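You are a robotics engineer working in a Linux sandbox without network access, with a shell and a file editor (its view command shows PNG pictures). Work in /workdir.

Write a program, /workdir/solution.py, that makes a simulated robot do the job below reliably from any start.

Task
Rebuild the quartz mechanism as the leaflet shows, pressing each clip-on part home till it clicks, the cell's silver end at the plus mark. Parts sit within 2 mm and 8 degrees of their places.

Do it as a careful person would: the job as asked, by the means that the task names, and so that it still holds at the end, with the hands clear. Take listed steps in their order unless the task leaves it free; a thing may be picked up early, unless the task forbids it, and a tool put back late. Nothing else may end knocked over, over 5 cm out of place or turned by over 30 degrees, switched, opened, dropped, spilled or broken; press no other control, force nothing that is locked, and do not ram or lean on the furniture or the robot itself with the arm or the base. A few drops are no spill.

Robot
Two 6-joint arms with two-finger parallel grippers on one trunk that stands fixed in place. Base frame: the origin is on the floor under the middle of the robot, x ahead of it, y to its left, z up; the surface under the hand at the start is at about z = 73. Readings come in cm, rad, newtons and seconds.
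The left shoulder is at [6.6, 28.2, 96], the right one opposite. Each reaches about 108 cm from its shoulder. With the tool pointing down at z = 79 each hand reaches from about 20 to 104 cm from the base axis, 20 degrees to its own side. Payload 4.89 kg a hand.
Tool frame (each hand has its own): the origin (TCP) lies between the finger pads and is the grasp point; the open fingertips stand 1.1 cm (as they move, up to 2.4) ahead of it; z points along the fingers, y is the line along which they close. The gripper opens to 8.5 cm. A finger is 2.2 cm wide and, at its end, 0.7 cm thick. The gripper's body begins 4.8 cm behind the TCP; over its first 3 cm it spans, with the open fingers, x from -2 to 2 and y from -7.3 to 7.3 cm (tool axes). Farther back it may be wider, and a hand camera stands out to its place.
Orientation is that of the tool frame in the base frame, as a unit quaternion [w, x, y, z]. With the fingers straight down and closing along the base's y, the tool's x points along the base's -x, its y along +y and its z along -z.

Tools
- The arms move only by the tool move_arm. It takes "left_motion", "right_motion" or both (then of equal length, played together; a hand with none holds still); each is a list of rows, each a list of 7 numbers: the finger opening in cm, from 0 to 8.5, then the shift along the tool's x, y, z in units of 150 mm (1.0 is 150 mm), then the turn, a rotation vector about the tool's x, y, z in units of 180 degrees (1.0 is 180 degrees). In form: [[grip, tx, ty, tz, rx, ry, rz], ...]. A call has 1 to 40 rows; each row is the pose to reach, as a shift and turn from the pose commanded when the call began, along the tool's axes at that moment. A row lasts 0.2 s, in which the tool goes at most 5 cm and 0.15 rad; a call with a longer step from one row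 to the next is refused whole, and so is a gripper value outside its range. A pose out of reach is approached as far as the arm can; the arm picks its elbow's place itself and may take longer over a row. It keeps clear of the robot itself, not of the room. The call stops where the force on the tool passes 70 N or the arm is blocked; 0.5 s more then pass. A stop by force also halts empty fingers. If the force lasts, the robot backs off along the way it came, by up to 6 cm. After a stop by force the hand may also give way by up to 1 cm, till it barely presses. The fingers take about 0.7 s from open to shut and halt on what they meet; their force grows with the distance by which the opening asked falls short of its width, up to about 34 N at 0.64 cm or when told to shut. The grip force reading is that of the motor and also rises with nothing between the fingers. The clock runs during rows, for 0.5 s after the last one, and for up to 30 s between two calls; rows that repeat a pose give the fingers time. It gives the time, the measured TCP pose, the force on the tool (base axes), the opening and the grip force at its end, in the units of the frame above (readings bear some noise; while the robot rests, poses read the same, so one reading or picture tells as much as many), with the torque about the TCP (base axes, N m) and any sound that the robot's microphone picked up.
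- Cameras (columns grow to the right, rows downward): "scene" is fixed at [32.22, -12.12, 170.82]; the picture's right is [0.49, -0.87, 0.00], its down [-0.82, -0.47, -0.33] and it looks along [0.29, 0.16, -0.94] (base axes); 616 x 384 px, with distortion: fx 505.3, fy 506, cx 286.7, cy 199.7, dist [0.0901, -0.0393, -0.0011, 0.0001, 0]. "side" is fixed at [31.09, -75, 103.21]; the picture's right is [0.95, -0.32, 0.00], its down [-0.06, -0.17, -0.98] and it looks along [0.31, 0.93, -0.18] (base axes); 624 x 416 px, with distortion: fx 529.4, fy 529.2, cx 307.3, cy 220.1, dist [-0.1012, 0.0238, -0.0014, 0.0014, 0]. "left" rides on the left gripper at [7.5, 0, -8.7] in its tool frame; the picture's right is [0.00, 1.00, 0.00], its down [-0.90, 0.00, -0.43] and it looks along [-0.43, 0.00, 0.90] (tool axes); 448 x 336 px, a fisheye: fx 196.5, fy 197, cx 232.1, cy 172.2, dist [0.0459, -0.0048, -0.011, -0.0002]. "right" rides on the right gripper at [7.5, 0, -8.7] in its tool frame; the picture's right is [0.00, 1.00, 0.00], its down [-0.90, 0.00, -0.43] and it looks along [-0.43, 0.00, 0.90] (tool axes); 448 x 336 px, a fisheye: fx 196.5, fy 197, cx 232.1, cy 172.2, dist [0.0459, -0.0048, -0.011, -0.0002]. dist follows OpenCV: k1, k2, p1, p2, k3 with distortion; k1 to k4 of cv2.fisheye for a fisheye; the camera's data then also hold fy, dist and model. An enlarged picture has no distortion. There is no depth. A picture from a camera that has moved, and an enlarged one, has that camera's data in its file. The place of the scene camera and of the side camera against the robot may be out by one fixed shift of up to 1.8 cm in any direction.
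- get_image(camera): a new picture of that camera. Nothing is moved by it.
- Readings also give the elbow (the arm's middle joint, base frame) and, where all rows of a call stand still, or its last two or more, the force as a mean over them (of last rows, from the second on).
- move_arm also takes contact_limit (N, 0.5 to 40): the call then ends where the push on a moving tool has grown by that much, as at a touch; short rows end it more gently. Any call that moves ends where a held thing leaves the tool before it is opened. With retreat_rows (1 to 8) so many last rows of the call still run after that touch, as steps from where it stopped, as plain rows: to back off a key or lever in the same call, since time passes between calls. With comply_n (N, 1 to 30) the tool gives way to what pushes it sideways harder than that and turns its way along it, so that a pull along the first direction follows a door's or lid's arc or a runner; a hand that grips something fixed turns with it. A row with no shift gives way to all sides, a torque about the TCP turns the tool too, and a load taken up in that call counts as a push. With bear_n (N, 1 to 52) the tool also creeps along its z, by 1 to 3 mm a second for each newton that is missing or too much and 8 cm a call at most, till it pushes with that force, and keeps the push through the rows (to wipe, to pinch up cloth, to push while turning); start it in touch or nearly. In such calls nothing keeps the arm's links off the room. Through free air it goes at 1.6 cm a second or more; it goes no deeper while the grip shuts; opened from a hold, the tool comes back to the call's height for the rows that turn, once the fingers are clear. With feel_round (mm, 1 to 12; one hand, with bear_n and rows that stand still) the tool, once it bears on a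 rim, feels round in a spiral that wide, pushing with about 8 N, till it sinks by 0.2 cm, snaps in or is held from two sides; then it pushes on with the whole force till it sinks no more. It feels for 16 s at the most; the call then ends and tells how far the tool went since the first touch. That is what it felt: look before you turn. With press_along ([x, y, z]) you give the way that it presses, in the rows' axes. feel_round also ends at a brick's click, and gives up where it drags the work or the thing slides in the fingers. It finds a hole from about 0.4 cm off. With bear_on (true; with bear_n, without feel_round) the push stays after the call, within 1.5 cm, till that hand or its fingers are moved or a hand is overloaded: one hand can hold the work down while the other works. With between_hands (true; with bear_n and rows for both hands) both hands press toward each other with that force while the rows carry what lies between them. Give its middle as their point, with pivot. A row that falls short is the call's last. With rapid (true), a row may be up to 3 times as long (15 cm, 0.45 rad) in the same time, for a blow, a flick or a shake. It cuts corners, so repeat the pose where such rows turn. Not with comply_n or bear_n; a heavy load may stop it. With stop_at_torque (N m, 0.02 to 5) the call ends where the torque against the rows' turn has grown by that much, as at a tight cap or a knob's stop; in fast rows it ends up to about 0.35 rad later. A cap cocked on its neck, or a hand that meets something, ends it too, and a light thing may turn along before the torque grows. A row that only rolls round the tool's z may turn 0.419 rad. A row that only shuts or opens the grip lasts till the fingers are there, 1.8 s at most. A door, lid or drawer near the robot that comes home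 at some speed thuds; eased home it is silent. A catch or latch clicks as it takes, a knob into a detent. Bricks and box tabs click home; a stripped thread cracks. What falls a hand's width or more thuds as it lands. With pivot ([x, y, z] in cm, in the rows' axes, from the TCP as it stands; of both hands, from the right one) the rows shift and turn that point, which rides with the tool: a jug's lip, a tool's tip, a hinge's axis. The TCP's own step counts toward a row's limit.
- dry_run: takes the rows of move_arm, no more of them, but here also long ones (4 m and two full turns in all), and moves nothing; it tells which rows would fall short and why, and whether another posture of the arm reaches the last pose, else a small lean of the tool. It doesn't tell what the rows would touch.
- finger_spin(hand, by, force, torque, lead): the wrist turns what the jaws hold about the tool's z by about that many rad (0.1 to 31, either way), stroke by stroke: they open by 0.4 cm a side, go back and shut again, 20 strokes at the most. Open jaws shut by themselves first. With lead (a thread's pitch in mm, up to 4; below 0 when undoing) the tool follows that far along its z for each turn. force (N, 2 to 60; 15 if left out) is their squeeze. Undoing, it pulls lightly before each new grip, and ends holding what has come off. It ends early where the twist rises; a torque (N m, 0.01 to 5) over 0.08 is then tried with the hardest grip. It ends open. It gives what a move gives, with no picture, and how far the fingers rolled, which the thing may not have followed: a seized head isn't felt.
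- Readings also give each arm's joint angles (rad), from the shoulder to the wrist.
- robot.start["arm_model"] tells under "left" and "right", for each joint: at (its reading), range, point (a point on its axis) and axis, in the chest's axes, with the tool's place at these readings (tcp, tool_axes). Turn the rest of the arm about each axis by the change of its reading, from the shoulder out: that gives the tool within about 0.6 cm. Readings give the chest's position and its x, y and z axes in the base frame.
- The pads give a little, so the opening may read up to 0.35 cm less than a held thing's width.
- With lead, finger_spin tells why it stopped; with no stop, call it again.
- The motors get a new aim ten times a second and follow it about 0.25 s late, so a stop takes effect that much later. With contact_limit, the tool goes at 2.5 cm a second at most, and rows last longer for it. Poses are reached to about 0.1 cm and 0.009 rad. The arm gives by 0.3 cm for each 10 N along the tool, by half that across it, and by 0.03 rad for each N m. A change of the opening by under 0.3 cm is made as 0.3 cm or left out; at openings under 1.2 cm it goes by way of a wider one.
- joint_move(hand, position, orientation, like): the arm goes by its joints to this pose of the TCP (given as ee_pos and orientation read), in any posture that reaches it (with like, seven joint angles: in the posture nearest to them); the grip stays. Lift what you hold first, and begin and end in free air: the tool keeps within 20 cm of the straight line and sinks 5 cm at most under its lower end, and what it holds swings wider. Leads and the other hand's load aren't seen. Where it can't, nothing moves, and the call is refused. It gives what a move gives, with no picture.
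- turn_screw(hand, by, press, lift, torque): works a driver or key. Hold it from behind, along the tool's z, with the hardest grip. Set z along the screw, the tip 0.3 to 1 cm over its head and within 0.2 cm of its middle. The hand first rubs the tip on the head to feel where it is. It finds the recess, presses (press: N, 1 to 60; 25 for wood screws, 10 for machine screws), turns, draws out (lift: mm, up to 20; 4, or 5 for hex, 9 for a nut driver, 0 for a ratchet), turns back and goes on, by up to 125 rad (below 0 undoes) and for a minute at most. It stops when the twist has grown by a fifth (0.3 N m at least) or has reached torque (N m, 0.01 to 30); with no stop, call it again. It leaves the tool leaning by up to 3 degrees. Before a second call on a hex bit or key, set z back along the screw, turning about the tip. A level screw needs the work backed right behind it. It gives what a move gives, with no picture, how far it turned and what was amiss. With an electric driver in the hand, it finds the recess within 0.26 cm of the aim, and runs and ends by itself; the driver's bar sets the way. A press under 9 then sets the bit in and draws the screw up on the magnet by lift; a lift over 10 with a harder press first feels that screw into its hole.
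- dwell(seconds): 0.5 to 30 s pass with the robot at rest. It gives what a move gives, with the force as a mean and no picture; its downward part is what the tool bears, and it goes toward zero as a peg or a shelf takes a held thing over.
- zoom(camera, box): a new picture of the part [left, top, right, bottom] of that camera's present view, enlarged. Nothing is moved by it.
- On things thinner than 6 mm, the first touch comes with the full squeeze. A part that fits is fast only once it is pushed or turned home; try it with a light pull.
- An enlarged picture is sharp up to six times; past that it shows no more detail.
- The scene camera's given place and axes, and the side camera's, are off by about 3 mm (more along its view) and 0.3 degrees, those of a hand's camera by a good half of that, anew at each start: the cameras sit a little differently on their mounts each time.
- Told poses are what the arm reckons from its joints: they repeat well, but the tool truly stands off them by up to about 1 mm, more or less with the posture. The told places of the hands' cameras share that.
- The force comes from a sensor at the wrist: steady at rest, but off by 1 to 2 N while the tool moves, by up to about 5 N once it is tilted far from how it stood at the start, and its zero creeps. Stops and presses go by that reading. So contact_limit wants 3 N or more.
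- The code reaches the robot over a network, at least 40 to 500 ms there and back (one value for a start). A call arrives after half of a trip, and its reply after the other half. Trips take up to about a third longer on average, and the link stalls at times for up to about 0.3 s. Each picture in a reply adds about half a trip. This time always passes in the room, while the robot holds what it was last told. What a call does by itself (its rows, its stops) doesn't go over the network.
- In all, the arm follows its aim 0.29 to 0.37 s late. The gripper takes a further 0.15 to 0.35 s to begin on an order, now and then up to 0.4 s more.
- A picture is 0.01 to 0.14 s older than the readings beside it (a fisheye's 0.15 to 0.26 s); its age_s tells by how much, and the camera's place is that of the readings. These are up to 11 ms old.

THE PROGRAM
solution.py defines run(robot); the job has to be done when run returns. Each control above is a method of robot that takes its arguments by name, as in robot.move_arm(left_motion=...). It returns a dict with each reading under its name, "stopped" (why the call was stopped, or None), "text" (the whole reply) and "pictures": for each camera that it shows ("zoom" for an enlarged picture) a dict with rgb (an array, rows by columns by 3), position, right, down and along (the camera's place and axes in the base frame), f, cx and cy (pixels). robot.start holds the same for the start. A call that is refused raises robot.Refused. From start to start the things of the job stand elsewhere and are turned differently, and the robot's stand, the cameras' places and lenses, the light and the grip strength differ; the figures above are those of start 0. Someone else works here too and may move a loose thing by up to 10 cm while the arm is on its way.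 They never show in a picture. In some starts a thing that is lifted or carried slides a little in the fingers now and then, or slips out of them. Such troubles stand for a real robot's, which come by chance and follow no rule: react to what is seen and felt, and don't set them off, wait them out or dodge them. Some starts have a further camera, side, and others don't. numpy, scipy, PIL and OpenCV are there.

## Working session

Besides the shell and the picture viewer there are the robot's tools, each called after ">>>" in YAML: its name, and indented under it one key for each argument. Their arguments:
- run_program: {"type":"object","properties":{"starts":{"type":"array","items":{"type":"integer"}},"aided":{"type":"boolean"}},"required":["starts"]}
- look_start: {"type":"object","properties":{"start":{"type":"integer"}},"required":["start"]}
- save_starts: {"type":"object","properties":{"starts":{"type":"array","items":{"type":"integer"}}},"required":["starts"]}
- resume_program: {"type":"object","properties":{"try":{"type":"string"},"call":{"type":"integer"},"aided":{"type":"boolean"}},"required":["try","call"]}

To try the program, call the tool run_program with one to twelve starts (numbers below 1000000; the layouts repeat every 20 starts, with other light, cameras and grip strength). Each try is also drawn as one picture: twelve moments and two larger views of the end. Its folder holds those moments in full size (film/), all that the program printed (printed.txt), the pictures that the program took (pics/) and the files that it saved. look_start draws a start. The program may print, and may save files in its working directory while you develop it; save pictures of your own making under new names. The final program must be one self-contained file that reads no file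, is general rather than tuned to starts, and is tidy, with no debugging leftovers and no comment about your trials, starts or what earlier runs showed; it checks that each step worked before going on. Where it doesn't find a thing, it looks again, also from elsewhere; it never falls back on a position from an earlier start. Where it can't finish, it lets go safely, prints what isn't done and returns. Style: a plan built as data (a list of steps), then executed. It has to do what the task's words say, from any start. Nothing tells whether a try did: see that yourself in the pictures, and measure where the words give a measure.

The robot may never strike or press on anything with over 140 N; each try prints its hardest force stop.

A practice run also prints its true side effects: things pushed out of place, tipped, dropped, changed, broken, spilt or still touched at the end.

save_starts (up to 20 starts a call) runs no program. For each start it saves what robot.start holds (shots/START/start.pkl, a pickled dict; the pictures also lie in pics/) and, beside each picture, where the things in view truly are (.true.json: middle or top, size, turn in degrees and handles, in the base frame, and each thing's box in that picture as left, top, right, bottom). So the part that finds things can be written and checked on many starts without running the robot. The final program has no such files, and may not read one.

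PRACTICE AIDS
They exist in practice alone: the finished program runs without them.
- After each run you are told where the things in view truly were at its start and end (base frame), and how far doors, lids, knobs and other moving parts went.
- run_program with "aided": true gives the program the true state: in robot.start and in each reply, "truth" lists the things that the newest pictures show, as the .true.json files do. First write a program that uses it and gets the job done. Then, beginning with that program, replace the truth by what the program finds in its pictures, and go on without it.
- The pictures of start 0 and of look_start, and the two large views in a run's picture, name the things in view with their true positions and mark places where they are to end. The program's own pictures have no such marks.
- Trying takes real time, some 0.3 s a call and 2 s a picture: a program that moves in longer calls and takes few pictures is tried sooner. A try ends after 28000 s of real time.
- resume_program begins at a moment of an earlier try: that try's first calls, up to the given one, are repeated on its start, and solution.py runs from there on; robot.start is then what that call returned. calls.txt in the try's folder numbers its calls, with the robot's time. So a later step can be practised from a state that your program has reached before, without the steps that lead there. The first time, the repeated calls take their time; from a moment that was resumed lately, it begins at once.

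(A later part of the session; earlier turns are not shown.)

```bash
cd /workdir && cat src/head.py src/a_geometry.py src/b_models.py src/c_fitting.py
```

```text
"""Rebuilds the quartz mechanism, part by part, in the order of its leaflet.

The hand cameras find the parts by colour, then measure them by fitting edge models: where each
lies, how it sits in the fingers and where its seat is. The last millimetres go by feel.
"""

import re
from collections import Counter, namedtuple
from itertools import product

import cv2
import numpy as np
from numpy.linalg import inv, norm
from scipy.spatial.transform import Rotation
# ---------------------------------------------------------------- geometry

def pose(x=0.0, y=0.0, z=0.0, yaw=0.0):
    """A 4 x 4 pose: a turn about z, then a shift."""
    c, s = np.cos(yaw), np.sin(yaw)
    return np.array([[c, -s, 0, x], [s, c, 0, y], [0, 0, 1, z], [0, 0, 0, 1.0]])


def twist(shift=(0, 0, 0), turn=(0, 0, 0)):
    """A pose from a shift and a rotation vector."""
    T = np.eye(4)
    T[:3, :3] = Rotation.from_rotvec(turn).as_matrix()
    T[:3, 3] = shift
    return T


def untwist(T):
    """The shift and the rotation vector of a pose, as six numbers."""
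    return np.concatenate([T[:3, 3], Rotation.from_matrix(T[:3, :3]).as_rotvec()])


def carry(T, points):
    return np.asarray(points, float) @ T[:3, :3].T + T[:3, 3]


def about(point, turn):
    """A turn about a point."""
    return twist(point, turn) @ twist(-np.asarray(point, float))


def above(T, height):
    return pose(z=max(height - T[2, 3], 0)) @ T


def yaw_of(T):
    return np.arctan2(T[1, 0], T[0, 0])


def wrap(angle, period=2 * np.pi):
    return (angle + period / 2) % period - period / 2


def unit(v):
    return v / (np.linalg.norm(v, axis=-1, keepdims=True) + 1e-12)


def cross2(a, b):
    return a[..., 0] * b[..., 1] - a[..., 1] * b[..., 0]


def line_edge(a, b, step):
    """Points and tangents along a straight edge, its ends left out."""
    a, b = np.asarray(a, float), np.asarray(b, float)
    n = max(1, int(np.linalg.norm(b - a) / step + 0.3))
    along = (np.arange(n)[:, None] + 0.7) / (n + 0.4)
    return np.hstack([a + along * (b - a), np.tile(unit(b - a), (n, 1))])


def ring_edge(x, y, r, z, step):
    """Points and tangents round a level circle."""
    a = np.linspace(0, 2 * np.pi, max(8, int(2 * np.pi * r / step + 0.3)), endpoint=False)
    c, s = np.cos(a), np.sin(a)
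    return np.column_stack([x + r * c, y + r * s, z + 0 * a, -s, c, 0 * a])


def within_layer(points, eye, z0, z1):
    """The ends, in plan, of each line of sight's stretch between two heights."""
    way = eye - points
    rise = np.where(np.abs(way[:, 2]) < 1e-9, 1e-9, way[:, 2])
    t = np.sort([(z0 - points[:, 2]) / rise, (z1 - points[:, 2]) / rise], axis=0).clip(0, 1)
    a, b = (points[:, :2] + k[:, None] * way[:, :2] for k in t)
    return a, b, t[1] > t[0]


SKIN = 0.012


class Prism:
    """An upright prism. Its outline runs anticlockwise; holes are (x, y, r)."""

    def __init__(self, outline, z0, z1, holes=(), foot=True):
        self.outline, self.z0, self.z1 = np.array(outline, float), z0, z1
        self.holes, self.foot = holes, foot
        self.sides = np.roll(self.outline, -1, axis=0) - self.outline
        inward = unit(self.sides)[:, ::-1] * [-1, 1]
        self.core = self.outline + SKIN * (inward + np.roll(inward, 1, axis=0))

    def edges(self, eye, step):
        found = [ring_edge(x, y, r, self.z1, step) for x, y, r in self.holes]
        for a, side in zip(self.outline, self.sides):
            for z in (self.z0, self.z1) if self.foot and self.z1 > self.z0 else (self.z1,):
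                found.append(line_edge([*a, z], [*(a + side), z], step))
            if self.z1 - self.z0 > 0.35:
                found.append(line_edge([*a, self.z0], [*a, self.z1], step))
        return np.vstack(found)

    def crest(self, step):
        return np.vstack([np.linspace([*a, self.z1], [*(a + side), self.z1], 2 + int(norm(side) / step))
                          for a, side in zip(self.outline, self.sides)])

    def covers(self, plan):
        """Which of these points in plan lie inside the outline."""
        p, q = self.core, np.roll(self.core, -1, axis=0)
        x, y = plan[:, :1], plan[:, 1:2]
        at = p[:, 0] + (y - p[:, 1]) * (q[:, 0] - p[:, 0]) / (q[:, 1] - p[:, 1] + 1e-12)
        return (((p[:, 1] > y) != (q[:, 1] > y)) & (x < at)).sum(axis=1) % 2 == 1

    def hides(self, points, eye):
        if self.z1 <= self.z0:
            return np.zeros(len(points), bool)
        a, b, met = within_layer(points, eye, self.z0 + SKIN, self.z1 - SKIN)
        met &= (np.maximum(a, b) > self.core.min(axis=0)).all(axis=1)
        met &= (np.minimum(a, b) < self.core.max(axis=0)).all(axis=1)
        a, b = a[met, None], b[met, None]
        p, q = self.core, np.roll(self.core, -1, axis=0)
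        crossed = ((cross2(b - a, p - a) * cross2(b - a, q - a) < 0)
                   & (cross2(q - p, a - p) * cross2(q - p, b - p) < 0))
        met[met] = crossed.any(axis=1) | self.covers(a[:, 0])
        return met


def box(x0, x1, y0, y1, z0, z1, **more):
    return Prism([(x0, y0), (x1, y0), (x1, y1), (x0, y1)], z0, z1, **more)


class Post:
    """An upright cylinder, or a cone if its top has another radius; rims: which are seen."""

    def __init__(self, x, y, r, z0, z1, top=None, bore=None, rims=(0, 1)):
        self.at, self.r, self.z0, self.z1 = np.array([x, y], float), r, z0, z1
        self.top, self.bore, self.rims = top or r, bore, rims

    def edges(self, eye, step):
        ends = [(self.r, self.z0), (self.top, self.z1)]
        found = [ring_edge(*self.at, *ends[k], step) for k in self.rims]
        if self.bore:
            found.append(ring_edge(*self.at, self.bore, self.z1, step))
        way = eye[:2] - self.at
        r_at_eye = self.r + (self.top - self.r) * (eye[2] - self.z0) / (self.z1 - self.z0)
        if np.hypot(*way) > 1.2 * abs(r_at_eye):
            for sign in (-1, 1):
                a = np.arctan2(way[1], way[0]) + sign * np.arccos(r_at_eye / np.hypot(*way))
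                out = np.array([np.cos(a), np.sin(a)])
                found.append(line_edge(*([*(self.at + r * out), z] for r, z in ends), step))
        return np.vstack(found or [np.zeros((0, 6))])

    def crest(self, step):
        return np.vstack([ring_edge(*self.at, self.r + (self.top - self.r) * share,
                                    self.z0 + (self.z1 - self.z0) * share, step)[:, :3]
                          for share in np.linspace(0, 1, 2 + int((self.z1 - self.z0) / 0.5))])

    def hides(self, points, eye):
        a, b, met = within_layer(points, eye, self.z0 + SKIN, self.z1 - SKIN)
        t = (((self.at - a) * (b - a)).sum(axis=1) / (((b - a) ** 2).sum(axis=1) + 1e-12)).clip(0, 1)
        gap = np.linalg.norm(a + t[:, None] * (b - a) - self.at, axis=1)
        return met & (gap < min(self.r, self.top) - SKIN)


class Turned:
    """A solid in a pose of its own."""

    def __init__(self, solid, T):
        self.solid, self.T = solid, T

    def edges(self, eye, step):
        found = self.solid.edges(carry(inv(self.T), eye), step)
        return np.hstack([carry(self.T, found[:, :3]), found[:, 3:] @ self.T[:3, :3].T])

    def crest(self, step):
        return carry(self.T, self.solid.crest(step))

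    def hides(self, points, eye):
        return self.solid.hides(carry(inv(self.T), points), carry(inv(self.T), eye))


class Lines:
    """Straight edges that hide nothing."""

    def __init__(self, ends):
        self.ends = ends

    def edges(self, eye, step):
        return np.vstack([line_edge(a, b, step) for a, b in self.ends])

    def hides(self, points, eye):
        return np.zeros(len(points), bool)


def hidden(points, eye, things):
    """Which points the things, given as (solids, pose), hide from the eye."""
    out = np.zeros(len(points), bool)
    for solids, T in things:
        back = inv(T)
        local, local_eye = carry(back, points), carry(back, eye)
        for solid in solids:
            out |= solid.hides(local, local_eye)
    return out
# ---------------------------------------------------------------- shapes, in cm
# The housing's frame: x to the plus mark, y to the cell, z up from its floor.

def peg(x, y, r, z0, z1, tip=0.05):
    return [Post(x, y, r, z0, z1 - 0.21, rims=(0,)), Post(x, y, r, z1 - 0.21, z1, top=tip, rims=(1,))]


def socket(x0, x1, y0, y1, wall_x, wall_y, z0=0.0, z1=0.485):
    return [box(x0 - wall_x, x1 + wall_x, y0 - wall_y, y1 + wall_y, z0, z1), box(x0, x1, y0, y1, z1, z1)]


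ARBORS = {"rotor": (-2.7, -2.5, 0.0), "white gear": (-1.7, -1.309, 0.294),
          "yellow gear": (-0.269, -2.309, 0.514), "blue gear": (0.992, -1.248, 0.735),
          "red gear": (2.302, -2.558, 0.956), "green gear": (2.9, -0.337, 0.956)}
PILLARS = [(-2.0, -4.0), (4.0, -4.0), (-0.3, -0.1)]
FLOOR_HEIGHT = 1.47
RIM = 0.39


def housing_shape():
    arm, bar = 0.357, 0.07
    plus = np.array([(arm, -bar), (arm, bar), (bar, bar)])
    plus = np.vstack([plus @ pose(yaw=k * np.pi / 2)[:2, :2].T for k in range(4)])
    shape = [box(-5.04, 5.04, -4.752, 4.836, RIM, RIM), box(-4.813, 4.813, -4.525, 4.609, RIM, RIM),
             box(-4.813, 4.813, 0.95, 1.106, 0, 0.4), box(-1.39, 1.39, 4.836, 5.867, 0, 0),
             Prism(plus + (3.897, 3.428), 0, 0), box(-4.242, -3.58, 3.469, 3.787, 0, 0)]
    shape += socket(-2.653, 1.253, 0.534, 0.789, 0.19, 0.166)
    for name, (x, y, z) in ARBORS.items():
        shape += peg(x, y, 0.122, z, 3.4 if name == "green gear" else 1.8, 0.04)
        shape += [Post(x, y, 0.28, 0, z)] if z else []
    for x, y in PILLARS:
        shape += [Post(x, y, 0.3, 0, 1.935)] + peg(x, y, 0.147, 1.935, 2.365)
    shape += peg(-3.9, -3.0, 0.149, 0, 0.814) + peg(-3.9, 0.05, 0.149, 0, 0.814)
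    for side in (-1, 1):
        shape += peg(side * 4.63, -4.33, 0.197, 0, 1.1, 0.08) + peg(side * 4.63, 0.73, 0.197, 0, 1.1, 0.08)
        shape += peg(side * 0.8, 5.397, 0.175, 0, 0.604)
        shape += socket(*sorted((side * 2.583, side * 2.801)), 2.709, 3.993, 0.185, 0.202)
        clip = sorted((side * 1.514, side * 1.888))
        shape += [box(*clip, 2.314, 2.576, 0, 1.245), box(*clip, 4.126, 4.389, 0, 1.245),
                  box(*clip, 2.576, 4.126, 0, 0.49)]
    return shape


def gear_shape(teeth, tip, height):
    angles = (np.arange(teeth)[:, None] + [-0.44, -0.17, 0.17, 0.44]) * 2 * np.pi / teeth
    outline = np.dstack([np.cos(angles), np.sin(angles)]) * (tip - np.array([[0.11], [0], [0], [0.11]]))
    return [Prism(outline.reshape(-1, 2), 0, 0.135, foot=False),
            Post(0, 0, 0.28, 0.4 if height > 1 else 0.15, height, bore=0.14, rims=(1,))]


BRIDGE = [(-2.4, -4.4), (-1.6, -4.4), (-0.8, -3), (2, -3.3), (3.6, -4.4), (4.4, -4.4), (4.4, -3.6),
          (0.2, 0.3), (-0.8, 0.3), (-2.2, -0.9), (-3.2, -2.2), (-3.2, -2.9)]
BRIDGE_MIDDLE = np.array([0.0, -2.05])
COVER_HOLE = np.array([2.89, 1.46])


def bridge_shape():
    holes = [(*(at - BRIDGE_MIDDLE), 0.2) for at in np.array(PILLARS)]
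    bumps = [Post(*(at[:2] - BRIDGE_MIDDLE), 0.24, 0.266, 0.296, rims=(1,))
             for at in np.array(list(ARBORS.values())[:5])]
    return [Prism(BRIDGE - BRIDGE_MIDDLE, 0, 0.266, holes)] + bumps


HOUSING = housing_shape()
SHAPES = {
    "stator plate": [Prism([(-0.476, -1.906), (1.939, -1.906), (1.939, -0.148), (0.482, -0.148),
                            (0.482, 1.94), (-0.476, 1.94)], 0, 0.145,
                           [(0, -1.525, 0.211), (0, 1.525, 0.211), (1.2, -1.025, 0.554)])],
    "rotor": [Post(0, 0, 0.453, 0, 0.184), Post(0, 0, 0.38, 0.184, 0.5, rims=()),
              Post(0, 0, 0.28, 0.5, 1.85, bore=0.14, rims=(1,))],
    "copper coil": [box(-0.486, 0.486, -1.917, 1.917, 0, 0.148, holes=[(0, -1.525, 0.2), (0, 1.525, 0.2)]),
                    box(-0.5, 0.5, 1.047, 1.138, 0.148, 1.248), box(-0.5, 0.5, -1.138, -1.047, 0.148, 1.248)],
    "circuit card": [box(-1.9, 1.9, -0.083, 0.083, 0, 1.85)],
    "white gear": gear_shape(40, 1.26, 1.57),
    "yellow gear": gear_shape(46, 1.465, 1.36),
    "blue gear": gear_shape(43, 1.36, 1.14),
    "red gear": gear_shape(49, 1.56, 0.91),
    "green gear": gear_shape(26, 0.86, 0.92),
    "bridge plate": bridge_shape(),
    "silver contact": [box(-0.064, 0.064, -0.6, 0.6, 0.18, 1.8)],
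    "gold contact": [box(-0.064, 0.064, -0.6, 0.6, 0.18, 1.8)],
    "smoky cover": [box(-5.03, 5.03, -2.925, 2.925, 0, 2.05, holes=[(*COVER_HOLE, 0.3)])],
    "hanger plate": [Prism([(-1.5, -0.5), (1.5, -0.5), (1.5, 1.4), (0.7, 2.5), (-0.7, 2.5), (-1.5, 1.4)],
                           0, 0.135, [(-0.8, 0, 0.224), (0.8, 0, 0.224), (0, 1.5, 0.425)])],
    "setting wheel": [Post(0, 0, 0.75, 0, 1.03), Post(0, 0, 0.75, 1.03, 1.13, top=0.65, rims=(1,))],
    "red cell": [Turned(post, twist((0, 0, 0.72), (0, np.pi / 2, 0))) for post in (
        Post(0, 0, 0.72, -2.42, 1.364), Post(0, 0, 0.72, 1.364, 2.42, rims=(1,)), Post(0, 0, 0.266, 2.42, 2.525))],
}

# The boards hold these parts ready, on pegs or leaning in slots. Their frames lie on the table.
BOARDS = {
    "parts board": {"stator plate": (1.54, 5.47, 1.86), "copper coil": (-7.86, -0.94, 1.86),
                    "bridge plate": (-6.05, 5.01, 1.86), "hanger plate": (7.34, 4.15, 1.86),
                    "circuit card": (-2.71, -0.97, 1.0), "gold contact": (2.92, -1.0, 1.0),
                    "silver contact": (7.16, -1.0, 1.0)},
    "gear board": {"blue gear": (-5.5, 2.84, 1.86), "red gear": (5.5, 2.84, 1.86),
                   "green gear": (0.0, -2.75, 1.86)},
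}
SLOTS = {"circuit card": socket(-1.99, 1.99, -0.15, 0.15, 0.39, 0.38, 0, 0.65),
         "gold contact": socket(-0.135, 0.135, -0.665, 0.665, 0.395, 0.4, 0, 0.65),
         "silver contact": socket(-0.135, 0.135, -0.665, 0.665, 0.395, 0.4, 0, 0.65)}
JIG = [box(-7.2, 7.2, -5.35, 5.35, -FLOOR_HEIGHT, -0.9), box(-5.6, 5.6, -5.35, 5.35, -FLOOR_HEIGHT, 0)]
SHAPES.update({
    "housing": HOUSING + JIG,
    "leaflet": [box(-21, 21, 0.58 * z, 0.58 * z + 1, z - 1, z) for z in np.arange(1, 28, 1.5)],
    "parts board": [box(-9.9, 9.9, -8.53, 8.53, 0, 1)]
    + [Post(x, y, 0.2, 1, 2.2) for x in (-6.35, -2.75) for y in (-5.0, -6.9)]
    + [box(x - 1, x + 1, y - 1, y + 1, 1, 2.6) for x, y, _ in BOARDS["parts board"].values()],
    "gear board": [box(-8.1, 8.1, -5.48, 5.48, 0, 1)]
    + [Post(x, y, 0.28, 1, 2.7) for x in (-5.5, 0, 5.5) for y in (2.84, -2.75)],
})

# The hand's frame is the tool's, turned upright: z up, x toward the camera.
UPRIGHT = np.diag([1.0, -1, -1, 1])
PAD_HALF, PAD_THICK, PAD_LONG = 1.1, 0.662, 3.705


def tip_depth(gap):
    """How far below the hand's origin the fingers end; they swing on links."""
    return np.sqrt(5.715 ** 2 - (gap / 2 - 0.575) ** 2) - 3.236


def finger_shape(gap):
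    z, shape = -tip_depth(gap), []
    for side in (-1, 1):
        pad, back, link = (sorted(side * (gap / 2 + np.array(span)))
                           for span in ((-0.03, 0.72), (0.7, 1.35), (0.4, 2.2)))
        shape += [box(-PAD_HALF, PAD_HALF, *pad, z, z + PAD_LONG), box(-0.8, 0.8, *back, z + 0.6, z + PAD_LONG),
                  box(-1.4, 1.4, *link, z + PAD_LONG, z + 8)]
    return shape


def pad_lines(gap):
    """The edges of the pads that their hand's camera sees."""
    x, tip, ends = PAD_HALF, -tip_depth(gap), []
    low, end, top = tip + 0.65, tip + 0.315, tip + PAD_LONG
    for face, seam, back in np.outer((-1, 1), gap / 2 + np.array([0, 0.158, PAD_THICK])):
        ends += [((x, face, top), (x, back, top)), ((x, seam, low), (x, seam, top)),
                 ((x, back, low), (x, back, top)), ((-x, face, top), (-x, seam, top)),
                 ((x, face, top), (-x, face, top)), ((-x, face, low + 0.4), (-x, face, top)),
                 ((x, face, end), (x, back, end))]
    return [Lines(ends)]


def cloud(shape, T, step=0.12):
    """Points along the upper edges of a shape."""
    return carry(T, np.vstack([solid.crest(step) for solid in shape]))


def clearance(points, hand, shut, opened):
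    """The room that points leave to a hand that comes from above and moves its fingers."""
    x, y, z = carry(inv(hand), points).T
    y, tip, room = np.abs(y), -tip_depth(shut), np.inf
    for back, front, near, far, low in (
            (-PAD_HALF, PAD_HALF, shut / 2, opened / 2 + 0.72, tip),
            (-0.8, 0.8, shut / 2, opened / 2 + 1.35, tip + 0.6),
            (-1.6, 1.6, -1, opened / 2 + 2.4, tip + 3.2), (-2, 2, -1, 7.3, 4), (-4, 4, -1, 4.5, 7.5),
            (-6.5, 11, -1, 2, 7), (-6.5, 6.5, -1, 6.5, 18)):
        beyond = np.array([back - x, x - front, near - y, y - far, low - z])
        room = np.minimum(room, norm(beyond.clip(0), axis=0) + beyond.max(axis=0).clip(None, 0))
    return np.min(room, initial=np.inf)


def radius_of(name):
    return norm(cloud(SHAPES[name], np.eye(4))[:, :2], axis=1).max()
# ---------------------------------------------------------------- fitting shapes to pictures

Fit = namedtuple("Fit", "pose support")
BINS = 8


class View:
    """A picture without distortion, and where its camera stood."""

    def __init__(self, picture, camera, shades=()):
        self.rgb, self.camera, self.shades = picture["rgb"], camera, list(shades)
        self.finger_row, self.maps = np.inf, {}
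        self.f, self.centre = picture["f"], np.array([picture["cx"], picture["cy"]])
        self.eye, self.size = camera[:3, 3], np.array(self.rgb.shape[1::-1])
        self.smooth = cv2.GaussianBlur(self.rgb.astype(np.float32), (0, 0), 0.7)

    def project(self, points):
        seen = carry(inv(self.camera), points)
        return self.f * seen[..., :2] / seen[..., 2:] + self.centre

    def on_level(self, pixels, z):
        """Where the lines of sight through these pixels meet a level plane."""
        flat = (np.asarray(pixels, float) - self.centre) / self.f
        way = np.concatenate([flat, np.ones_like(flat[..., :1])], axis=-1) @ self.camera[:3, :3].T
        return self.eye + way * (z - self.eye[2]) / way[..., 2:]

    def inside(self, pixels, margin=0):
        return ((pixels > margin) & (pixels < self.size - 1 - margin)).all(axis=-1)

    def sample(self, pixels):
        return cv2.remap(self.smooth, pixels.astype(np.float32), None, cv2.INTER_CUBIC,
                         borderMode=cv2.BORDER_REPLICATE)

    def outline(self, shape, T, shades=(), spacing=5.0):
        """The shape's edges that this view sees, as points and tangents in the shape's frame."""
        step = spacing * norm(self.eye - T[:3, 3]) / self.f
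        edges = np.vstack([solid.edges(carry(inv(T), self.eye), step) for solid in shape])
        edges = edges[self.inside(self.project(carry(T, edges[:, :3])), 6)]
        return edges[~hidden(carry(T, edges[:, :3]), self.eye, [(shape, T), *shades, *self.shades])]

    def trace(self, edges, T):
        """Pixels and normals of edges in the picture."""
        pixels = self.project(carry(T, edges[:, :3]))
        ahead = self.project(carry(T, edges[:, :3] + 1e-3 * edges[:, 3:]))
        return pixels, unit(ahead - pixels)[:, ::-1] * [1, -1]

    def edge_offsets(self, pixels, normals, reach):
        """How far along each normal the picture has an edge, and how clear that is (0 to 1)."""
        steps = np.arange(-reach - 1, reach + 1.01, 0.5)
        across = pixels[:, None] + steps[None, :, None] * normals[:, None]
        along = normals[:, None, ::-1] * [-1, 1]
        profile = sum(self.sample(across + k * along) for k in (-1.5, 0, 1.5)) / 3
        slope, steps = norm(profile[:, 2:] - profile[:, :-2], axis=2), steps[2:-2]
        left, middle, right = slope[:, :-2], slope[:, 1:-1], slope[:, 2:]
        peaks = middle * (middle >= left) * (middle > right) * np.exp(-(steps / reach) ** 2)
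        best = np.arange(len(peaks)), peaks.argmax(axis=1)
        a, b, c = left[best], middle[best], right[best]
        clear = np.clip((b / (profile.mean(axis=(1, 2)) + 20) - 0.03) / 0.12, 0, 1) * (peaks[best] > 0)
        return np.where(clear > 0, steps[best[1]] + 0.25 * (a - c) / (a - 2 * b + c - 1e-6), 0), clear

    def edge_maps(self, slack):
        """For each direction, how clearly an edge runs so within slack pixels of each pixel."""
        dx, dy = (cv2.Sobel(self.smooth, -1, *order) / 8 for order in ((1, 0), (0, 1)))
        light = cv2.blur(self.smooth.mean(axis=2), (9, 9)) + 20
        angles = np.arange(BINS) * np.pi / BINS
        slopes = np.array([norm(np.cos(a) * dx + np.sin(a) * dy, axis=2) / light for a in angles])
        whole = slopes.max(axis=0) + 1e-6
        maps = (slopes / whole) ** 8 * whole ** 2 / (whole ** 2 + 0.05 ** 2)
        disc = cv2.getStructuringElement(cv2.MORPH_ELLIPSE, (2 * slack + 1,) * 2)
        maps = [cv2.GaussianBlur(cv2.dilate(m.astype(np.float32), disc), (0, 0), 1.0) for m in maps]
        return [m - cv2.blur(m, (41, 41)) / 2 for m in maps]


def search(shape, poses, view, radius, shades=(), slack=1):
    """Each pose, shifted on its level by up to radius to where it matches best; the best first."""
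    span = int(np.ceil(radius * view.f / norm(view.eye - poses[0][:3, 3])))
    if slack not in view.maps:
        view.maps[slack] = view.edge_maps(slack)
    maps = [np.pad(m, span) for m in view.maps[slack]]
    found = []
    for T in poses:
        edges = view.outline(shape, T, shades)
        if len(edges) < 8:
            found.append(Fit(T, -1.0))
            continue
        pixels, normals = view.trace(edges[::1 + len(edges) // 250], T)
        bins = np.round(np.arctan2(normals[:, 1], normals[:, 0]) * BINS / np.pi).astype(int) % BINS
        score = sum(maps[k][v:v + 2 * span + 1, u:u + 2 * span + 1]
                    for k, (u, v) in zip(bins, np.round(pixels).astype(int))) / len(bins)
        shift = np.array(np.unravel_index(score.argmax(), score.shape))[::-1] - span
        middle = carry(T, edges[:, :3].mean(axis=0))
        moved = view.on_level(view.project(middle) + shift, middle[2]) - middle
        found.append(Fit(twist(moved) @ T, float(score.max())))
    return sorted(found, key=lambda match: -match.support)


def best_of(fits):
    return max(fits, key=lambda match: match.support)


def fit(shape, T, views, play, shades=(), reaches=(6, 4, 3, 2.5, 2, 2), prior=None, frame=None):
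    """The pose at which the shape's edges lie on the pictures'.

    It may leave the prior pose by about play (three shifts, three turns), reckoned in the given
    frame. The support is the share of the edges that the pictures bear out.
    """
    prior = T if prior is None else prior
    frame = prior if frame is None else frame
    local = inv(frame) @ prior
    state, stiffness = untwist(inv(frame) @ T @ inv(local)), np.maximum(play, 1e-5) ** -2.0
    for count, reach in enumerate(reaches):
        if count % 3 == 0:
            outlines = [(view, view.outline(shape, T, shades)) for view in views]
            outlines = [(view, edges) for view, edges in outlines if len(edges)]
        if not outlines:
            return Fit(T, 0.0)
        slopes, offsets, clear = [], [], []
        for view, edges in outlines:
            pixels, normals = view.trace(edges, T)
            seen = carry(inv(view.camera) @ T, edges[:, :3])
            pull = np.column_stack([normals, -(normals * seen[:, :2]).sum(axis=1) / seen[:, 2]])
            pull = view.f / seen[:, 2:] * pull @ view.camera[:3, :3].T @ frame[:3, :3]
            lever = carry(inv(frame) @ T, edges[:, :3]) - state[:3]
            slopes.append(np.hstack([pull, np.cross(lever, pull)]))
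            for kept, more in zip((offsets, clear), view.edge_offsets(pixels, normals, reach)):
                kept.append(more)
        slopes, offsets, clear = np.vstack(slopes), np.concatenate(offsets), np.concatenate(clear)
        change = np.zeros(6)
        for _ in range(4):
            weights = clear / (1 + ((offsets - slopes @ change) / (0.3 * reach)) ** 2) ** 2 / 4
            change = np.linalg.solve(slopes.T @ (slopes * weights[:, None]) + np.diag(stiffness),
                                     slopes.T @ (weights * offsets) - stiffness * state)
        state = state + change
        T = frame @ twist(state[:3], state[3:]) @ local
    borne_out = np.minimum(3 * clear, 1) * (np.abs(offsets - slopes @ change) < 0.9)
    return Fit(T, float(borne_out.mean()))
```

```bash
cd /workdir && cat dev/main.py sm.py brief.py show.py off.py; python3 sm.py 032
```

```text
# ======== development wrapper
import time as _time, pickle as _pickle, sys as _sys, traceback as _tb
from PIL import Image as _Image
_LOG, _OUT = [], open('log.txt', 'w', buffering=1)
_print0 = print
def _log(*a): _print0(*a, file=_OUT)
def print(*a): _print0(*a); _log('!!!!', *a)
class Traced:
    def __init__(s, robot):
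        s._r = robot; s.start = robot.start; s.Refused = robot.Refused; s.n = 0; s.t = 0; s.truth = None
    def __getattr__(s, name):
        f = getattr(s._r, name)
        def call(**kw):
            rep = f(**kw); s.n += 1; s.truth = rep.get('truth'); s.truth = s.truth.get('things') if isinstance(s.truth, dict) else s.truth
            if name == 'move_arm':
                side = 'left' if 'left_motion' in kw else 'right'; s.t = rep['clock']
                rows = kw.get(side + '_motion'); opt = ' '.join(f'{k[:3]}{v}' for k, v in kw.items() if 'motion' not in k)
                extra = [l[:l.find(';')] if l.startswith('stopped') else l for l in rep['text'].splitlines() if not l.startswith(('left', 'right', 'clock', 'chest')) and l.strip()]
                _log(f" c{s.n} t{rep['clock']:.0f} {side[0]} n{len(rows)} g{rows[-1][0]:.2f} {opt} -> {rep[side+'_ee_pos']} gap {rep[side+'_finger_gap']} F {rep.get(side+'_mean force', rep[side+'_contact_force'])}", ' | '.join(extra)[:260])
            elif 'heard' in rep['text'].lower(): _log(' c%d' % s.n, name, 'HEARD', rep['text'][-200:])
            return rep
        return call
_fit0, _count = fit, [0]
def _overlay(v, items, shades=(), scale=2):
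    im = cv2.resize((255 * (v.rgb / 255.) ** 0.7).astype(np.uint8), None, fx=scale, fy=scale, interpolation=cv2.INTER_CUBIC)
    for k, (shape, T) in enumerate(items):
        E = v.outline(shape, T, shades, 3)
        if not len(E): continue
        uv = np.round((v.trace(E, T)[0] + .5) * scale - .5).astype(int); im[uv[:, 1], uv[:, 0]] = im[uv[:, 1], uv[:, 0] + 1] = (0, 255, 0)
    return im[::-1, ::-1]
def _name(shape):
    return 'housing' if shape is HOUSING else next((k for k, v in SHAPES.items() if v is shape), 'other')
_FITS = []
def fit(shape, T, views, play, shades=(), **kw):
    out = _fit0(shape, T, views, play, shades, **kw); _count[0] += 1
    F = kw.get('frame', T); d = untwist(inv(F) @ out.pose @ inv(T) @ F); dp = F[:3, :3].T @ (out.pose[:3, 3] - T[:3, 3])
    if 'likeness' in _sys._getframe(1).f_code.co_qualname: return out
    _log(f"   fit{_count[0]} {_name(shape)} {_sys._getframe(1).f_code.co_qualname.split('.')[1]} pic{[getattr(v,'n','?') for v in views]} sup {out.support:.2f} at {out.pose[:3,3].round(3)} yaw {np.degrees(yaw_of(out.pose)):.1f} d {dp.round(2)} r {np.degrees(d[3:]).round(1)}")
    _FITS.append((_count[0], shape if _name(shape) == 'other' else _name(shape), out.pose, [v.n for v in views], [(_name(s), P) for s, P in shades if _name(s) != 'other']))
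    return out
_look0 = Hand.look
def _look(self, *a, **k):
    v = _look0(self, *a, **k); v.n = self.robot.n
    _LOG.append(dict(n=v.n, side=self.side, at=self.at, gap=self.gap, camera=v.camera, f=v.f, c=v.centre, row=v.finger_row))
    return v
Hand.look = _look
_find0 = TablePlan.find
def _find(self, mark, count=1):
    fs = _find0(self, mark, count); f = fs[0]; _log('   find', next((k for k, v in MARKS.items() if v is mark), 'board'), round(f.support, 2), f.pose[:3, 3].round(1), round(np.degrees(yaw_of(f.pose)))); return fs
_lik0 = Scene.likeliest
def _lik(self, name, plan):
    f = _lik0(self, name, plan); _log('   LIKELIEST', name, round(f.support, 2), None if f.pose is None else f.pose[:3, 3].round(1)); return f
Scene.likeliest = _lik
_hc0 = hole_contrast
def hole_contrast(v, T):
    c = _hc0(v, T); _log('   HOLE', round(c, 2)); return c
TablePlan.find = _find
_held0 = Scene.measure_held
def _held(self, name, hand, held, view):
    f = _held0(self, name, hand, held, view); out = f.pose; _log('   HELD', name, out[:3, 3].round(3), 'change', (out - held)[:3, 3].round(3), 'tilt', np.degrees(np.arcsin(out[:2, 2])).round(1), 'sup', round(f.support, 2), 'pic', view.n)
    for t in hand.robot.truth or []:
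        if t['name'] == name: _log('   TRUE', t['centre'], t['tilt'], 'inhand', carry(inv(hand.at), t['centre']).round(2), 'seen', carry(out, (0, 0, t['size'][2] / 2)).round(2))
    return f
Scene.measure_held = _held
_seated0 = Workshop.seated_hand
def _seated(self, name, housing):
    out = _seated0(self, name, housing); _log('   HOME', out[:3, 3].round(3)); return out
Workshop.seated_hand = _seated
def _state(shop):
    return dict(n=shop.hands[0].robot.n, scene=shop.scene.__dict__, hands=[{k: v for k, v in h.__dict__.items() if k != 'robot'} for h in shop.hands], hand=shop.hands.index(shop.hand) if shop.hand else None,
                rest={k: v for k, v in shop.__dict__.items() if k not in ('hands', 'scene', 'hand', 'backing')})
def _save():
    _pickle.dump(_LOG, open('views.pkl', 'wb'))
    _pickle.dump([(i, s if isinstance(s, str) else 'other', P, n, sh) for i, s, P, n, sh in _FITS], open('fits.pkl', 'wb'))
def _wrap(action):
    f = getattr(Workshop, action)
    def g(self, subject=None):
        if _sys._getframe(1).f_code.co_name == 'attempt':
            r = self.hands[0].robot; _log(f'== {action} {subject} c{r.n} t{r.t:.0f}')
            if action == 'take': _pickle.dump(_state(self), open(f'ck{r.n}.pkl', 'wb')); _save()
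        return f(self, subject)
    setattr(Workshop, action, g)
for _a in {s.action for s in make_plan()} | {'recover', 'put_back'}: _wrap(_a)
np.set_printoptions(suppress=True)
_run0, _init0, _plan0 = run, Workshop.__init__, make_plan
def run(robot):
    global make_plan
    robot = Traced(robot)
    if RESUME:
        st = _pickle.load(open(RESUME, 'rb')); robot.n = st['n']
        def init(self, robot):
            self.hands = [Hand.__new__(Hand) for _ in range(2)]; self.scene = Scene(); self.scene.__dict__.update(st['scene']); self.__dict__.update(st['rest']); self.backing = None
            for h, d in zip(self.hands, st['hands']): h.__dict__.update(d); h.robot = robot
            self.hand = None if st['hand'] is None else self.hands[st['hand']]
        Workshop.__init__ = init
        make_plan = lambda: [s for s in _plan0()[3:] if s.subject not in st['scene']['placed']]
    try: _run0(robot)
    except Exception: _log(_tb.format_exc()); raise
    finally: _save(); _print0('sim time', robot.t, 'cpu', round(_time.process_time()))
RESUME = None
"""sm.py RUN [-v]: per-part summary of logs"""
import sys,glob,re,numpy as np
def parse(d):
    parts=[];cur=None;act=None
    for l in open(d+'/log.txt'):
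        m=re.match(r'== (\w+) (.*) c(\d+) t(\d+)',l)
        if m:
            act=m[1]
            if act=='take': cur=dict(name=m[2],c=int(m[3]),t=int(m[4]),probes=0,sight=[],held=[],hous=[],snap=None,notes=[],hole=[],seat=None,arm='?',last=None,true=[]); parts.append(cur)
            continue
        if cur is None: continue
        if l.startswith('!!!!'): cur['notes'].append(l[5:].strip().split('): ')[-1][:60])
        m=re.match(r'\s+fit(\d+) (.*?) (measure\w*|is_seated) pic\[.*?\] sup (\S+) at \[(.*?)\] yaw (\S+) d \[(.*?)\]',l)
        if m:
            sup=float(m[4]); k=m[3]
            if k in('measure','measure_in_slot'): cur['sight'].append(sup)
            elif k=='measure_housing': cur['hous'].append(sup)
            elif k=='is_seated': cur['seat']=sup
        m=re.match(r'\s+HOLE (\S+)',l)
        if m: cur['hole'].append(float(m[1]))
        m=re.match(r'\s+HELD .*change \[(.*?)\] tilt \[(.*?)\] sup (\S+) pic (\d+)',l)
        if m: cur['held'].append((np.array(m[1].split(),float),np.array(m[2].split(),float),float(m[3]),int(m[4]),act))
        m=re.match(r' c(\d+) t(\d+) (\w) n(\d+) .*F \[(.*?)\](.*)',l)
        if m:
            F=float(m[5].split(',')[2]); cur['t1']=int(m[2])
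            if act=='insert': cur['arm']=m[3]; cur['probes']+=m[4]=='7'
            if 'heard' in m[6]:
                cur['snap']=f"{act[-4:]}{max(F,cur['last'] or 0):.0f}" if 'snap' in m[6] else cur['snap']
                if 'heard: snap' not in m[6]: cur['notes'].append(f'c{m[1]} '+m[6][m[6].index('heard'):].strip()[:40])
            if 'stopped' in m[6] and 'as was asked' not in m[6]: cur['notes'].append(f'c{m[1]} '+m[6][m[6].index('stopped'):].strip()[8:70])
            cur['last']=F
    return parts
if __name__=='__main__':
  full='-v' in sys.argv
  for d in sorted(glob.glob(f'/workdir/runs/{sys.argv[1]}*'),key=lambda d:int(d.split('start')[1])):
    P=parse(d); out=[]
    for p in P:
        H=p['held']; ch=[np.abs(h[0]).max() for h in H]; s=max(p['sight'],default=0)
        odd=p['notes'] or p['probes']>2 or max(ch[1:],default=0)>.09 or max(ch[:1],default=0)>.16 or (p['sight'] and s<.5) or (H and H[0][2]<.45) or min(p['hous'],default=1)<.55 or (p['seat'] or 0)<.45 or (p['hole'] and abs(p['hole'][0]-p['hole'][1])<.12) or (p['snap'] or '').startswith('home')
        if full or odd: out.append(f"  c{p['c']} {p['name'][:8]} {p['arm']} see{s:.2f}{p['hole'] or ''} held[{' '.join(f'{h[4][0]}{h[3]}:{h[2]:.2f}~{c:.2f}' for h,c in zip(H,ch))}] H{p['hous']} pr{p['probes']} {p['snap'] or ''} seat{p['seat']} {' | '.join(p['notes'])}")
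    print(d.split('/')[-1],'probes',''.join(str(min(p['probes'],9)) for p in P)); print('\n'.join(out)) if out else 0
import sys,glob,re
d=sorted(glob.glob(f'/workdir/runs/{sys.argv[1]}*'))[0]
a,b=(int(sys.argv[2]),int(sys.argv[3])) if len(sys.argv)>3 else (0,10**9)
n=0
for l in open(d+'/log.txt'):
    m=re.match(r' c(\d+)',l)
    if m: n=int(m[1])
    if not a<=n<=b: continue
    if m and len(sys.argv)<=3 and not re.search(r'\] \w',l.split(' F ')[-1].replace('stopped in row','')): continue
    print(l.rstrip()[:230].replace('the force on the tool changed by as much as was asked','touch'))
"""show.py RUN fit ids -> v/a.png overlays"""
import sys
from off import *
def fits_of(run):
    d=sorted(glob.glob(f'/workdir/runs/{run}*'))[0]; V={v.n:v for v in views_of(d.split('/')[-1])}
    sh=lambda n: HOUSING if n=='housing' else SHAPES.get(n)
    return {i:(n,sh(n),P,[V[k] for k in ns],[(sh(a),b) for a,b in shades]) for i,n,P,ns,shades in pickle.load(open(d+'/fits.pkl','rb'))},V
def overlay(v,shape,T,shades=(),scale=2):
    im=cv2.resize((255*(v.rgb/255.)**0.7).astype(np.uint8),None,fx=scale,fy=scale,interpolation=cv2.INTER_CUBIC)
    E=v.outline(shape,T,shades,4) if shape else []
    if len(E):
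        uv=np.round((v.trace(E,T)[0]+.5)*scale-.5).astype(int)
        for a in (0,1):
            for b in (0,1): im[uv[:,1]+a,uv[:,0]+b]=(0,255,0)
    return im[::-1,::-1]
if __name__=='__main__':
    ims=[];lab=[];run=None
    for a in sys.argv[1:]:
        if '_' in a: F,V=fits_of(a); run=a; continue
        if a[0]=='p': ims.append(overlay(V[int(a[1:])],None,None))
        else: n,s,P,vs,shades=F[int(a)]; ims.append(overlay(vs[-1],s,P,shades))
        lab.append(run[9:]+':'+a)
    n=len(ims); cols=n if n<=3 else 2 if n==4 else 3 if n<=9 else 4
    sheet(ims,'a',cols,{1:896,2:700,3:520,4:400}[cols],labels=lab)
"""offline helpers: exec src, load logged views"""
import glob, pickle, numpy as np
from util import *
exec(open('/workdir/src/head.py').read() + ''.join('\n' + open(p).read() for p in sorted(glob.glob('/workdir/src/?_*.py'))))
np.set_printoptions(suppress=True, precision=3, linewidth=170)
def views_of(d):
    d = sorted(glob.glob(f'/workdir/runs/{d}'))[0]
    log = pickle.load(open(d + '/views.pkl', 'rb')); fs = sorted(glob.glob(d + '/pics/*_zoom.png'), key=lambda f: int(f.split('/')[-1].split('_')[0])); out = []
    for l, f in zip(log, fs[-len(log):]):
        v = View(dict(rgb=np.array(Image.open(f).convert('RGB')), f=l['f'], cx=l['c'][0], cy=l['c'][1]), l['camera'], [(finger_shape(l['gap']), l['at'])])
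        v.n, v.at, v.gap, v.side = l['n'], l['at'], l['gap'], l['side']; out.append(v)
    return out
032_start11 probes 1111111111111111
  c374 red cell r see0.92 held[e384:0.68~0.01 l386:0.84~0.01] H[0.54] pr1 held5 seat0.83 The mechanism is rebuilt.
032_start12 probes 1111111111111111
  c373 red cell r see0.77 held[e383:0.62~0.03 l385:0.80~0.01] H[0.68] pr1 held2 seat0.82 The mechanism is rebuilt.
032_start17 probes 11110111111111111
  c113 white ge ? see0.96 held[] H[] pr0  seatNone c123 in row 8 (left hand): the held thing left the tool | the held thing left the tool; the commanded pose is now the 
  c408 red cell r see0.94 held[e418:0.82~0.02 l420:0.82~0.00] H[0.57] pr1 held15 seat0.9 The mechanism is rebuilt.
032_start23 probes 100000
  c51 rotor ? see0.78 held[] H[] pr0  seatNone the fingers met something over the rotor
  c59 rotor ? see0.81 held[] H[] pr0  seatNone the fingers met something over the rotor
  c66 rotor ? see0.78 held[] H[] pr0  seatNone the fingers met something over the rotor
  c73 rotor ? see0.76 held[] H[] pr0  seatNone the fingers met something over the rotor
  c80 rotor ? see0.80 held[] H[] pr0  seatNone the fingers met something over the rotor | Not fitted: rotor, copper coil, circuit card, white gear, ye
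032_start25 probes 1111111111111111
  c28 stator p r see0.68 held[e41:0.91~0.02 l43:0.74~0.11 l45:0.77~0.16 l47:0.55~0.01] H[0.72] pr1  seat0.65 
  c384 red cell l see0.87 held[e394:0.74~0.01 l396:0.87~0.01] H[0.48] pr1 held13 seat0.63 The mechanism is rebuilt.
032_start26 probes 1111111111111111
  c238 silver c r see0.59 held[e248:0.87~0.02 l250:0.42~0.10 l252:0.90~0.01 l254:0.61~0.01] H[0.75] pr1 held15 seat0.87 
  c373 red cell l see0.76 held[e385:0.76~0.04 l387:0.79~0.00] H[0.58] pr1 held15 seat0.72 The mechanism is rebuilt.
032_start28 probes 111111110111600100000
  c195 red gear ? see0.85 held[] H[] pr0  seatNone c204 in row 13 (left hand): the held thing left the tool | the held thing left the tool; the commanded pose is now the 
  c297 gold con r see0.65 held[e309:0.54~0.02 l311:0.74~0.17 l313:0.57~0.17 l315:0.84~0.00] H[0.75] pr6 over1 seatNone the gold contact did not click
  c335 gold con ? see0.00 held[e337:0.73~0.01 l339:0.66~0.01] H[0.37, 0.39] pr0  seatNone the housing is not to be seen
  c341 gold con ? see0.00 held[e343:0.82~0.01 l345:0.65~0.05] H[0.39, 0.4] pr0  seatNone the housing is not to be seen
  c347 gold con r see0.00 held[e349:0.75~0.00 l351:0.71~0.01] H[0.43] pr1  seat0.63 
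  c361 smoky co ? see0.82[0.67, 0.13] held[e371:0.69~0.02 l373:0.72~0.01] H[0.5] pr0  seatNone the way down is blocked for the smoky cover
  c377 smoky co ? see0.00 held[e379:0.74~0.01 l381:0.77~0.01] H[0.49] pr0  seatNone the way down is blocked for the smoky cover
  c385 smoky co ? see0.00 held[e387:0.80~0.02 l389:0.76~0.01] H[0.49] pr0  seatNone the way down is blocked for the smoky cover
  c393 smoky co ? see0.00 held[e395:0.76~0.01 l397:0.75~0.01] H[0.48] pr0  seatNone the way down is blocked for the smoky cover
  c401 smoky co ? see0.00 held[e403:0.80~0.01 l405:0.76~0.01] H[0.47] pr0  seatNone the way down is blocked for the smoky cover | Not fitted: smoky cover, hanger plate, setting wheel, red ce
032_start35 probes 111100000
  c115 white ge ? see0.82 held[e125:0.71~0.02] H[] pr0  seatNone the right arm fell short | the right arm fell short
  c127 white ge ? see0.00 held[e129:0.51~0.18] H[] pr0  seatNone the right arm fell short | the right arm fell short
  c131 white ge ? see0.00 held[e133:0.50~0.04] H[] pr0  seatNone c134 in row 11 (right hand): the force on the tool passed its limit | the force on the tool passed its limit at 70 N (the readings
  c135 white ge ? see0.00 held[e137:0.60~0.02] H[] pr0  seatNone the right arm fell short | the right arm fell short
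  c139 white ge ? see0.00 held[e141:0.48~0.06] H[] pr0  seatNone c142 in row 11 (right hand): the force on the tool passed its limit | the force on the tool passed its limit at 70 N (the readings | Not fitted: white gear, yellow gear, blue gear, green gear, 
```

```bash
cd /workdir && python3 brief.py 032_start35 113 146 | grep -v "fit[0-9]"; grep -n "housing" runs/032_start35/log.txt | head -3; tail -5 runs/032_start35/calls.txt
```

```text
 c113 t200 r n4 g0.65  -> [54.73, 1.31, 80.86] gap 0.61 F [-0.4, 0.7, -0.6]
== press_home circuit card c113 t200
== inspect circuit card c113 t200
 c114 t203 r n5 g8.50  -> [54.72, 1.32, 80.86] gap 8.53 F [-0.29, 0.43, -0.53]
== take white gear c115 t203
 c116 t208 r n21 g3.00  -> [36.37, 4.69, 80.67] gap 2.99 F [-0.23, 0.63, -0.16]
 c118 t211 r n6 g3.00  -> [36.34, 4.64, 80.63] gap 2.99 F [-0.2, 0.6, -0.2]
 c119 t213 r n1 g1.56  -> [36.35, 4.64, 80.64] gap 1.59 F [-0.44, 0.66, 0.01]
 c120 t214 r n3 g1.56  -> [36.39, 4.63, 79.33] gap 1.59 F [-0.4, 0.45, -0.26]
 c121 t216 r n3 g1.56 con4.0 -> [36.28, 4.7, 78.0] gap 1.59 F [-0.3, 0.4, 0.1]
 c122 t217 r n2 g0.00  -> [36.28, 4.68, 78.04] gap 0.55 F [-0.34, 0.02, 0.9]
 c123 t219 r n3 g0.00  -> [36.28, 4.68, 80.51] gap 0.55 F [-0.1, 0.4, -0.8]
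== examine white gear c123 t219
   HOME [52.706  4.444 77.845]
 c124 t222 r n12 g0.00  -> [39.64, 1.43, 83.35] gap 0.55 F [-0.5, 0.2, -0.84]
   HELD white gear [-0.057  0.002 -3.084] change [-0.022  0.002 -0.003] tilt [0.1 0. ] sup 0.71 pic 125
   TRUE [39.6, 1.4, 81.2] 0 inhand [ 0.01  0.04 -2.15] seen [-0.06  0.   -2.28]
== line_up white gear c125 t222
   HOME [52.696  4.455 77.848]
 c126 t227 r n13 g0.00  -> [52.66, 4.68, 80.82] gap 0.52 F [-4.58, 4.27, 20.38]
!!!! line_up (white gear): the right arm fell short
== recover white gear c126 t227
 c127 t228 r n4 g0.00  -> [52.7, 4.5, 82.43] gap 0.52 F [0.0, 0.4, -0.7]
!!!! recover (white gear): the right arm fell short
== take white gear c127 t228
== examine white gear c127 t228
   HOME [52.696  4.455 77.848]
 c128 t232 r n11 g0.00  -> [39.74, 1.45, 83.51] gap 0.52 F [-0.54, 0.23, -0.51]
   HELD white gear [-0.238  0.019 -3.085] change [-0.181  0.017 -0.001] tilt [0.2 0. ] sup 0.51 pic 129
   TRUE [39.8, 1.4, 81.4] 21 inhand [-0.09 -0.01 -2.11] seen [-0.24  0.02 -2.28]
== line_up white gear c129 t232
   HOME [52.567  4.578 77.85 ]
 c130 t236 r n12 g0.00  -> [52.45, 4.73, 80.98] gap 0.55 F [-8.95, 2.16, 23.55]
!!!! line_up (white gear): the right arm fell short
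== recover white gear c130 t236
 c131 t237 r n4 g0.00  -> [52.6, 4.44, 82.26] gap 0.52 F [-0.4, 0.6, -0.8]
!!!! recover (white gear): the right arm fell short
== take white gear c131 t237
== examine white gear c131 t237
   HOME [52.567  4.578 77.85 ]
 c132 t241 r n11 g0.00  -> [39.6, 2.68, 83.46] gap 0.52 F [-0.35, 0.32, -0.39]
   HELD white gear [-0.281  0.017 -3.086] change [-0.042 -0.002 -0.001] tilt [0.2 0. ] sup 0.5 pic 133
   TRUE [39.6, 2.6, 81.4] 24 inhand [-0.06  0.06 -2.06] seen [-0.28  0.02 -2.29]
== line_up white gear c133 t241
   HOME [52.531  4.603 77.851]
 c134 t244 r n12 g0.00  -> [52.45, 4.6, 81.02] gap 0.52 F [-3.44, 6.74, 6.23] stops so far: 1, the hardest at 70 N | stopped in row 11 (right hand): the force on the tool passed its limit at 70 N (the readings are from after the s
!!!! line_up (white gear): stopped in row 11 (right hand): the force on the tool passed its limit at 70 N (the readings are from after the stop); the commanded pose is now the measured one
== recover white gear c134 t244
 c135 t246 r n4 g0.00  -> [52.44, 4.68, 83.41] gap 0.52 F [-0.4, 0.2, -0.7] stops so far: 1, the hardest at 70 N
== take white gear c135 t246
== examine white gear c135 t246
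   HOME [52.531  4.603 77.851]
 c136 t249 r n10 g0.00  -> [39.51, 2.63, 83.48] gap 0.52 F [-0.13, 0.01, -0.66] stops so far: 1, the hardest at 70 N
   HELD white gear [-0.279  0.001 -3.088] change [ 0.001 -0.016 -0.001] tilt [ 0.1 -0. ] sup 0.6 pic 137
   TRUE [39.6, 2.6, 81.4] 23 inhand [-0.11 -0.03 -2.08] seen [-0.28  0.   -2.29]
== line_up white gear c137 t249
   HOME [52.517  4.593 77.852]
 c138 t253 r n12 g0.00  -> [52.37, 4.84, 80.86] gap 0.52 F [-9.91, 2.67, 23.29] stops so far: 1, the hardest at 70 N
!!!! line_up (white gear): the right arm fell short
== recover white gear c138 t253
 c139 t255 r n4 g0.00  -> [52.51, 4.61, 82.35] gap 0.52 F [0.0, 0.4, -0.8] stops so far: 1, the hardest at 70 N
!!!! recover (white gear): the right arm fell short
== take white gear c139 t255
== examine white gear c139 t255
   HOME [52.517  4.593 77.852]
 c140 t258 r n11 g0.00  -> [39.52, 2.62, 83.39] gap 0.52 F [-0.23, 0.2, -0.3] stops so far: 1, the hardest at 70 N
   HELD white gear [-0.288  0.057 -3.087] change [-0.009  0.056  0.   ] tilt [0. 0.] sup 0.48 pic 141
   TRUE [39.6, 2.5, 81.3] 24 inhand [-0.14  0.04 -2.09] seen [-0.29  0.06 -2.29]
== line_up white gear c141 t258
   HOME [52.544  4.643 77.852]
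 c142 t262 r n13 g0.00  -> [52.52, 4.64, 81.03] gap 0.52 F [-0.9, 0.3, 1.0] stops so far: 2, the hardest at 70 N | stopped in row 11 (right hand): the force on the tool passed its limit at 70 N (the readings are from after the sto
!!!! line_up (white gear): stopped in row 11 (right hand): the force on the tool passed its limit at 70 N (the readings are from after the stop); the commanded pose is now the measured one
== recover white gear c142 t262
 c143 t264 r n4 g0.00  -> [52.56, 4.62, 83.44] gap 0.52 F [-0.2, 0.2, -0.9] stops so far: 2, the hardest at 70 N
== put_back white gear c143 t264
 c144 t267 r n11 g0.00  -> [36.0, 4.75, 80.61] gap 0.52 F [-0.4, 0.1, 0.2] stops so far: 2, the hardest at 70 N
 c145 t269 r n6 g0.00 con4.0 -> [36.01, 4.75, 78.05] gap 0.52 F [0.0, 0.4, -0.4] stops so far: 2, the hardest at 70 N
 c146 t271 r n2 g0.92  -> [36.01, 4.75, 78.07] gap 0.99 F [-0.37, 0.22, 0.3] stops so far: 2, the hardest at 70 N
79:   find housing 0.66 [54.   2.7 74. ] -90
95:== locate_housing bench c26 t30
97:   fit100 housing measure_housing pic[28] sup 0.84 at [54.028  2.777 74.424] yaw -89.9 d [ 0.    0.03 -0.05] r [-0.1  0.   0.1]
144 266.7 s move_arm
145 268.7 s move_arm
146 270.6 s move_arm
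147 272.3 s move_arm
148 275.7 s move_arm
```

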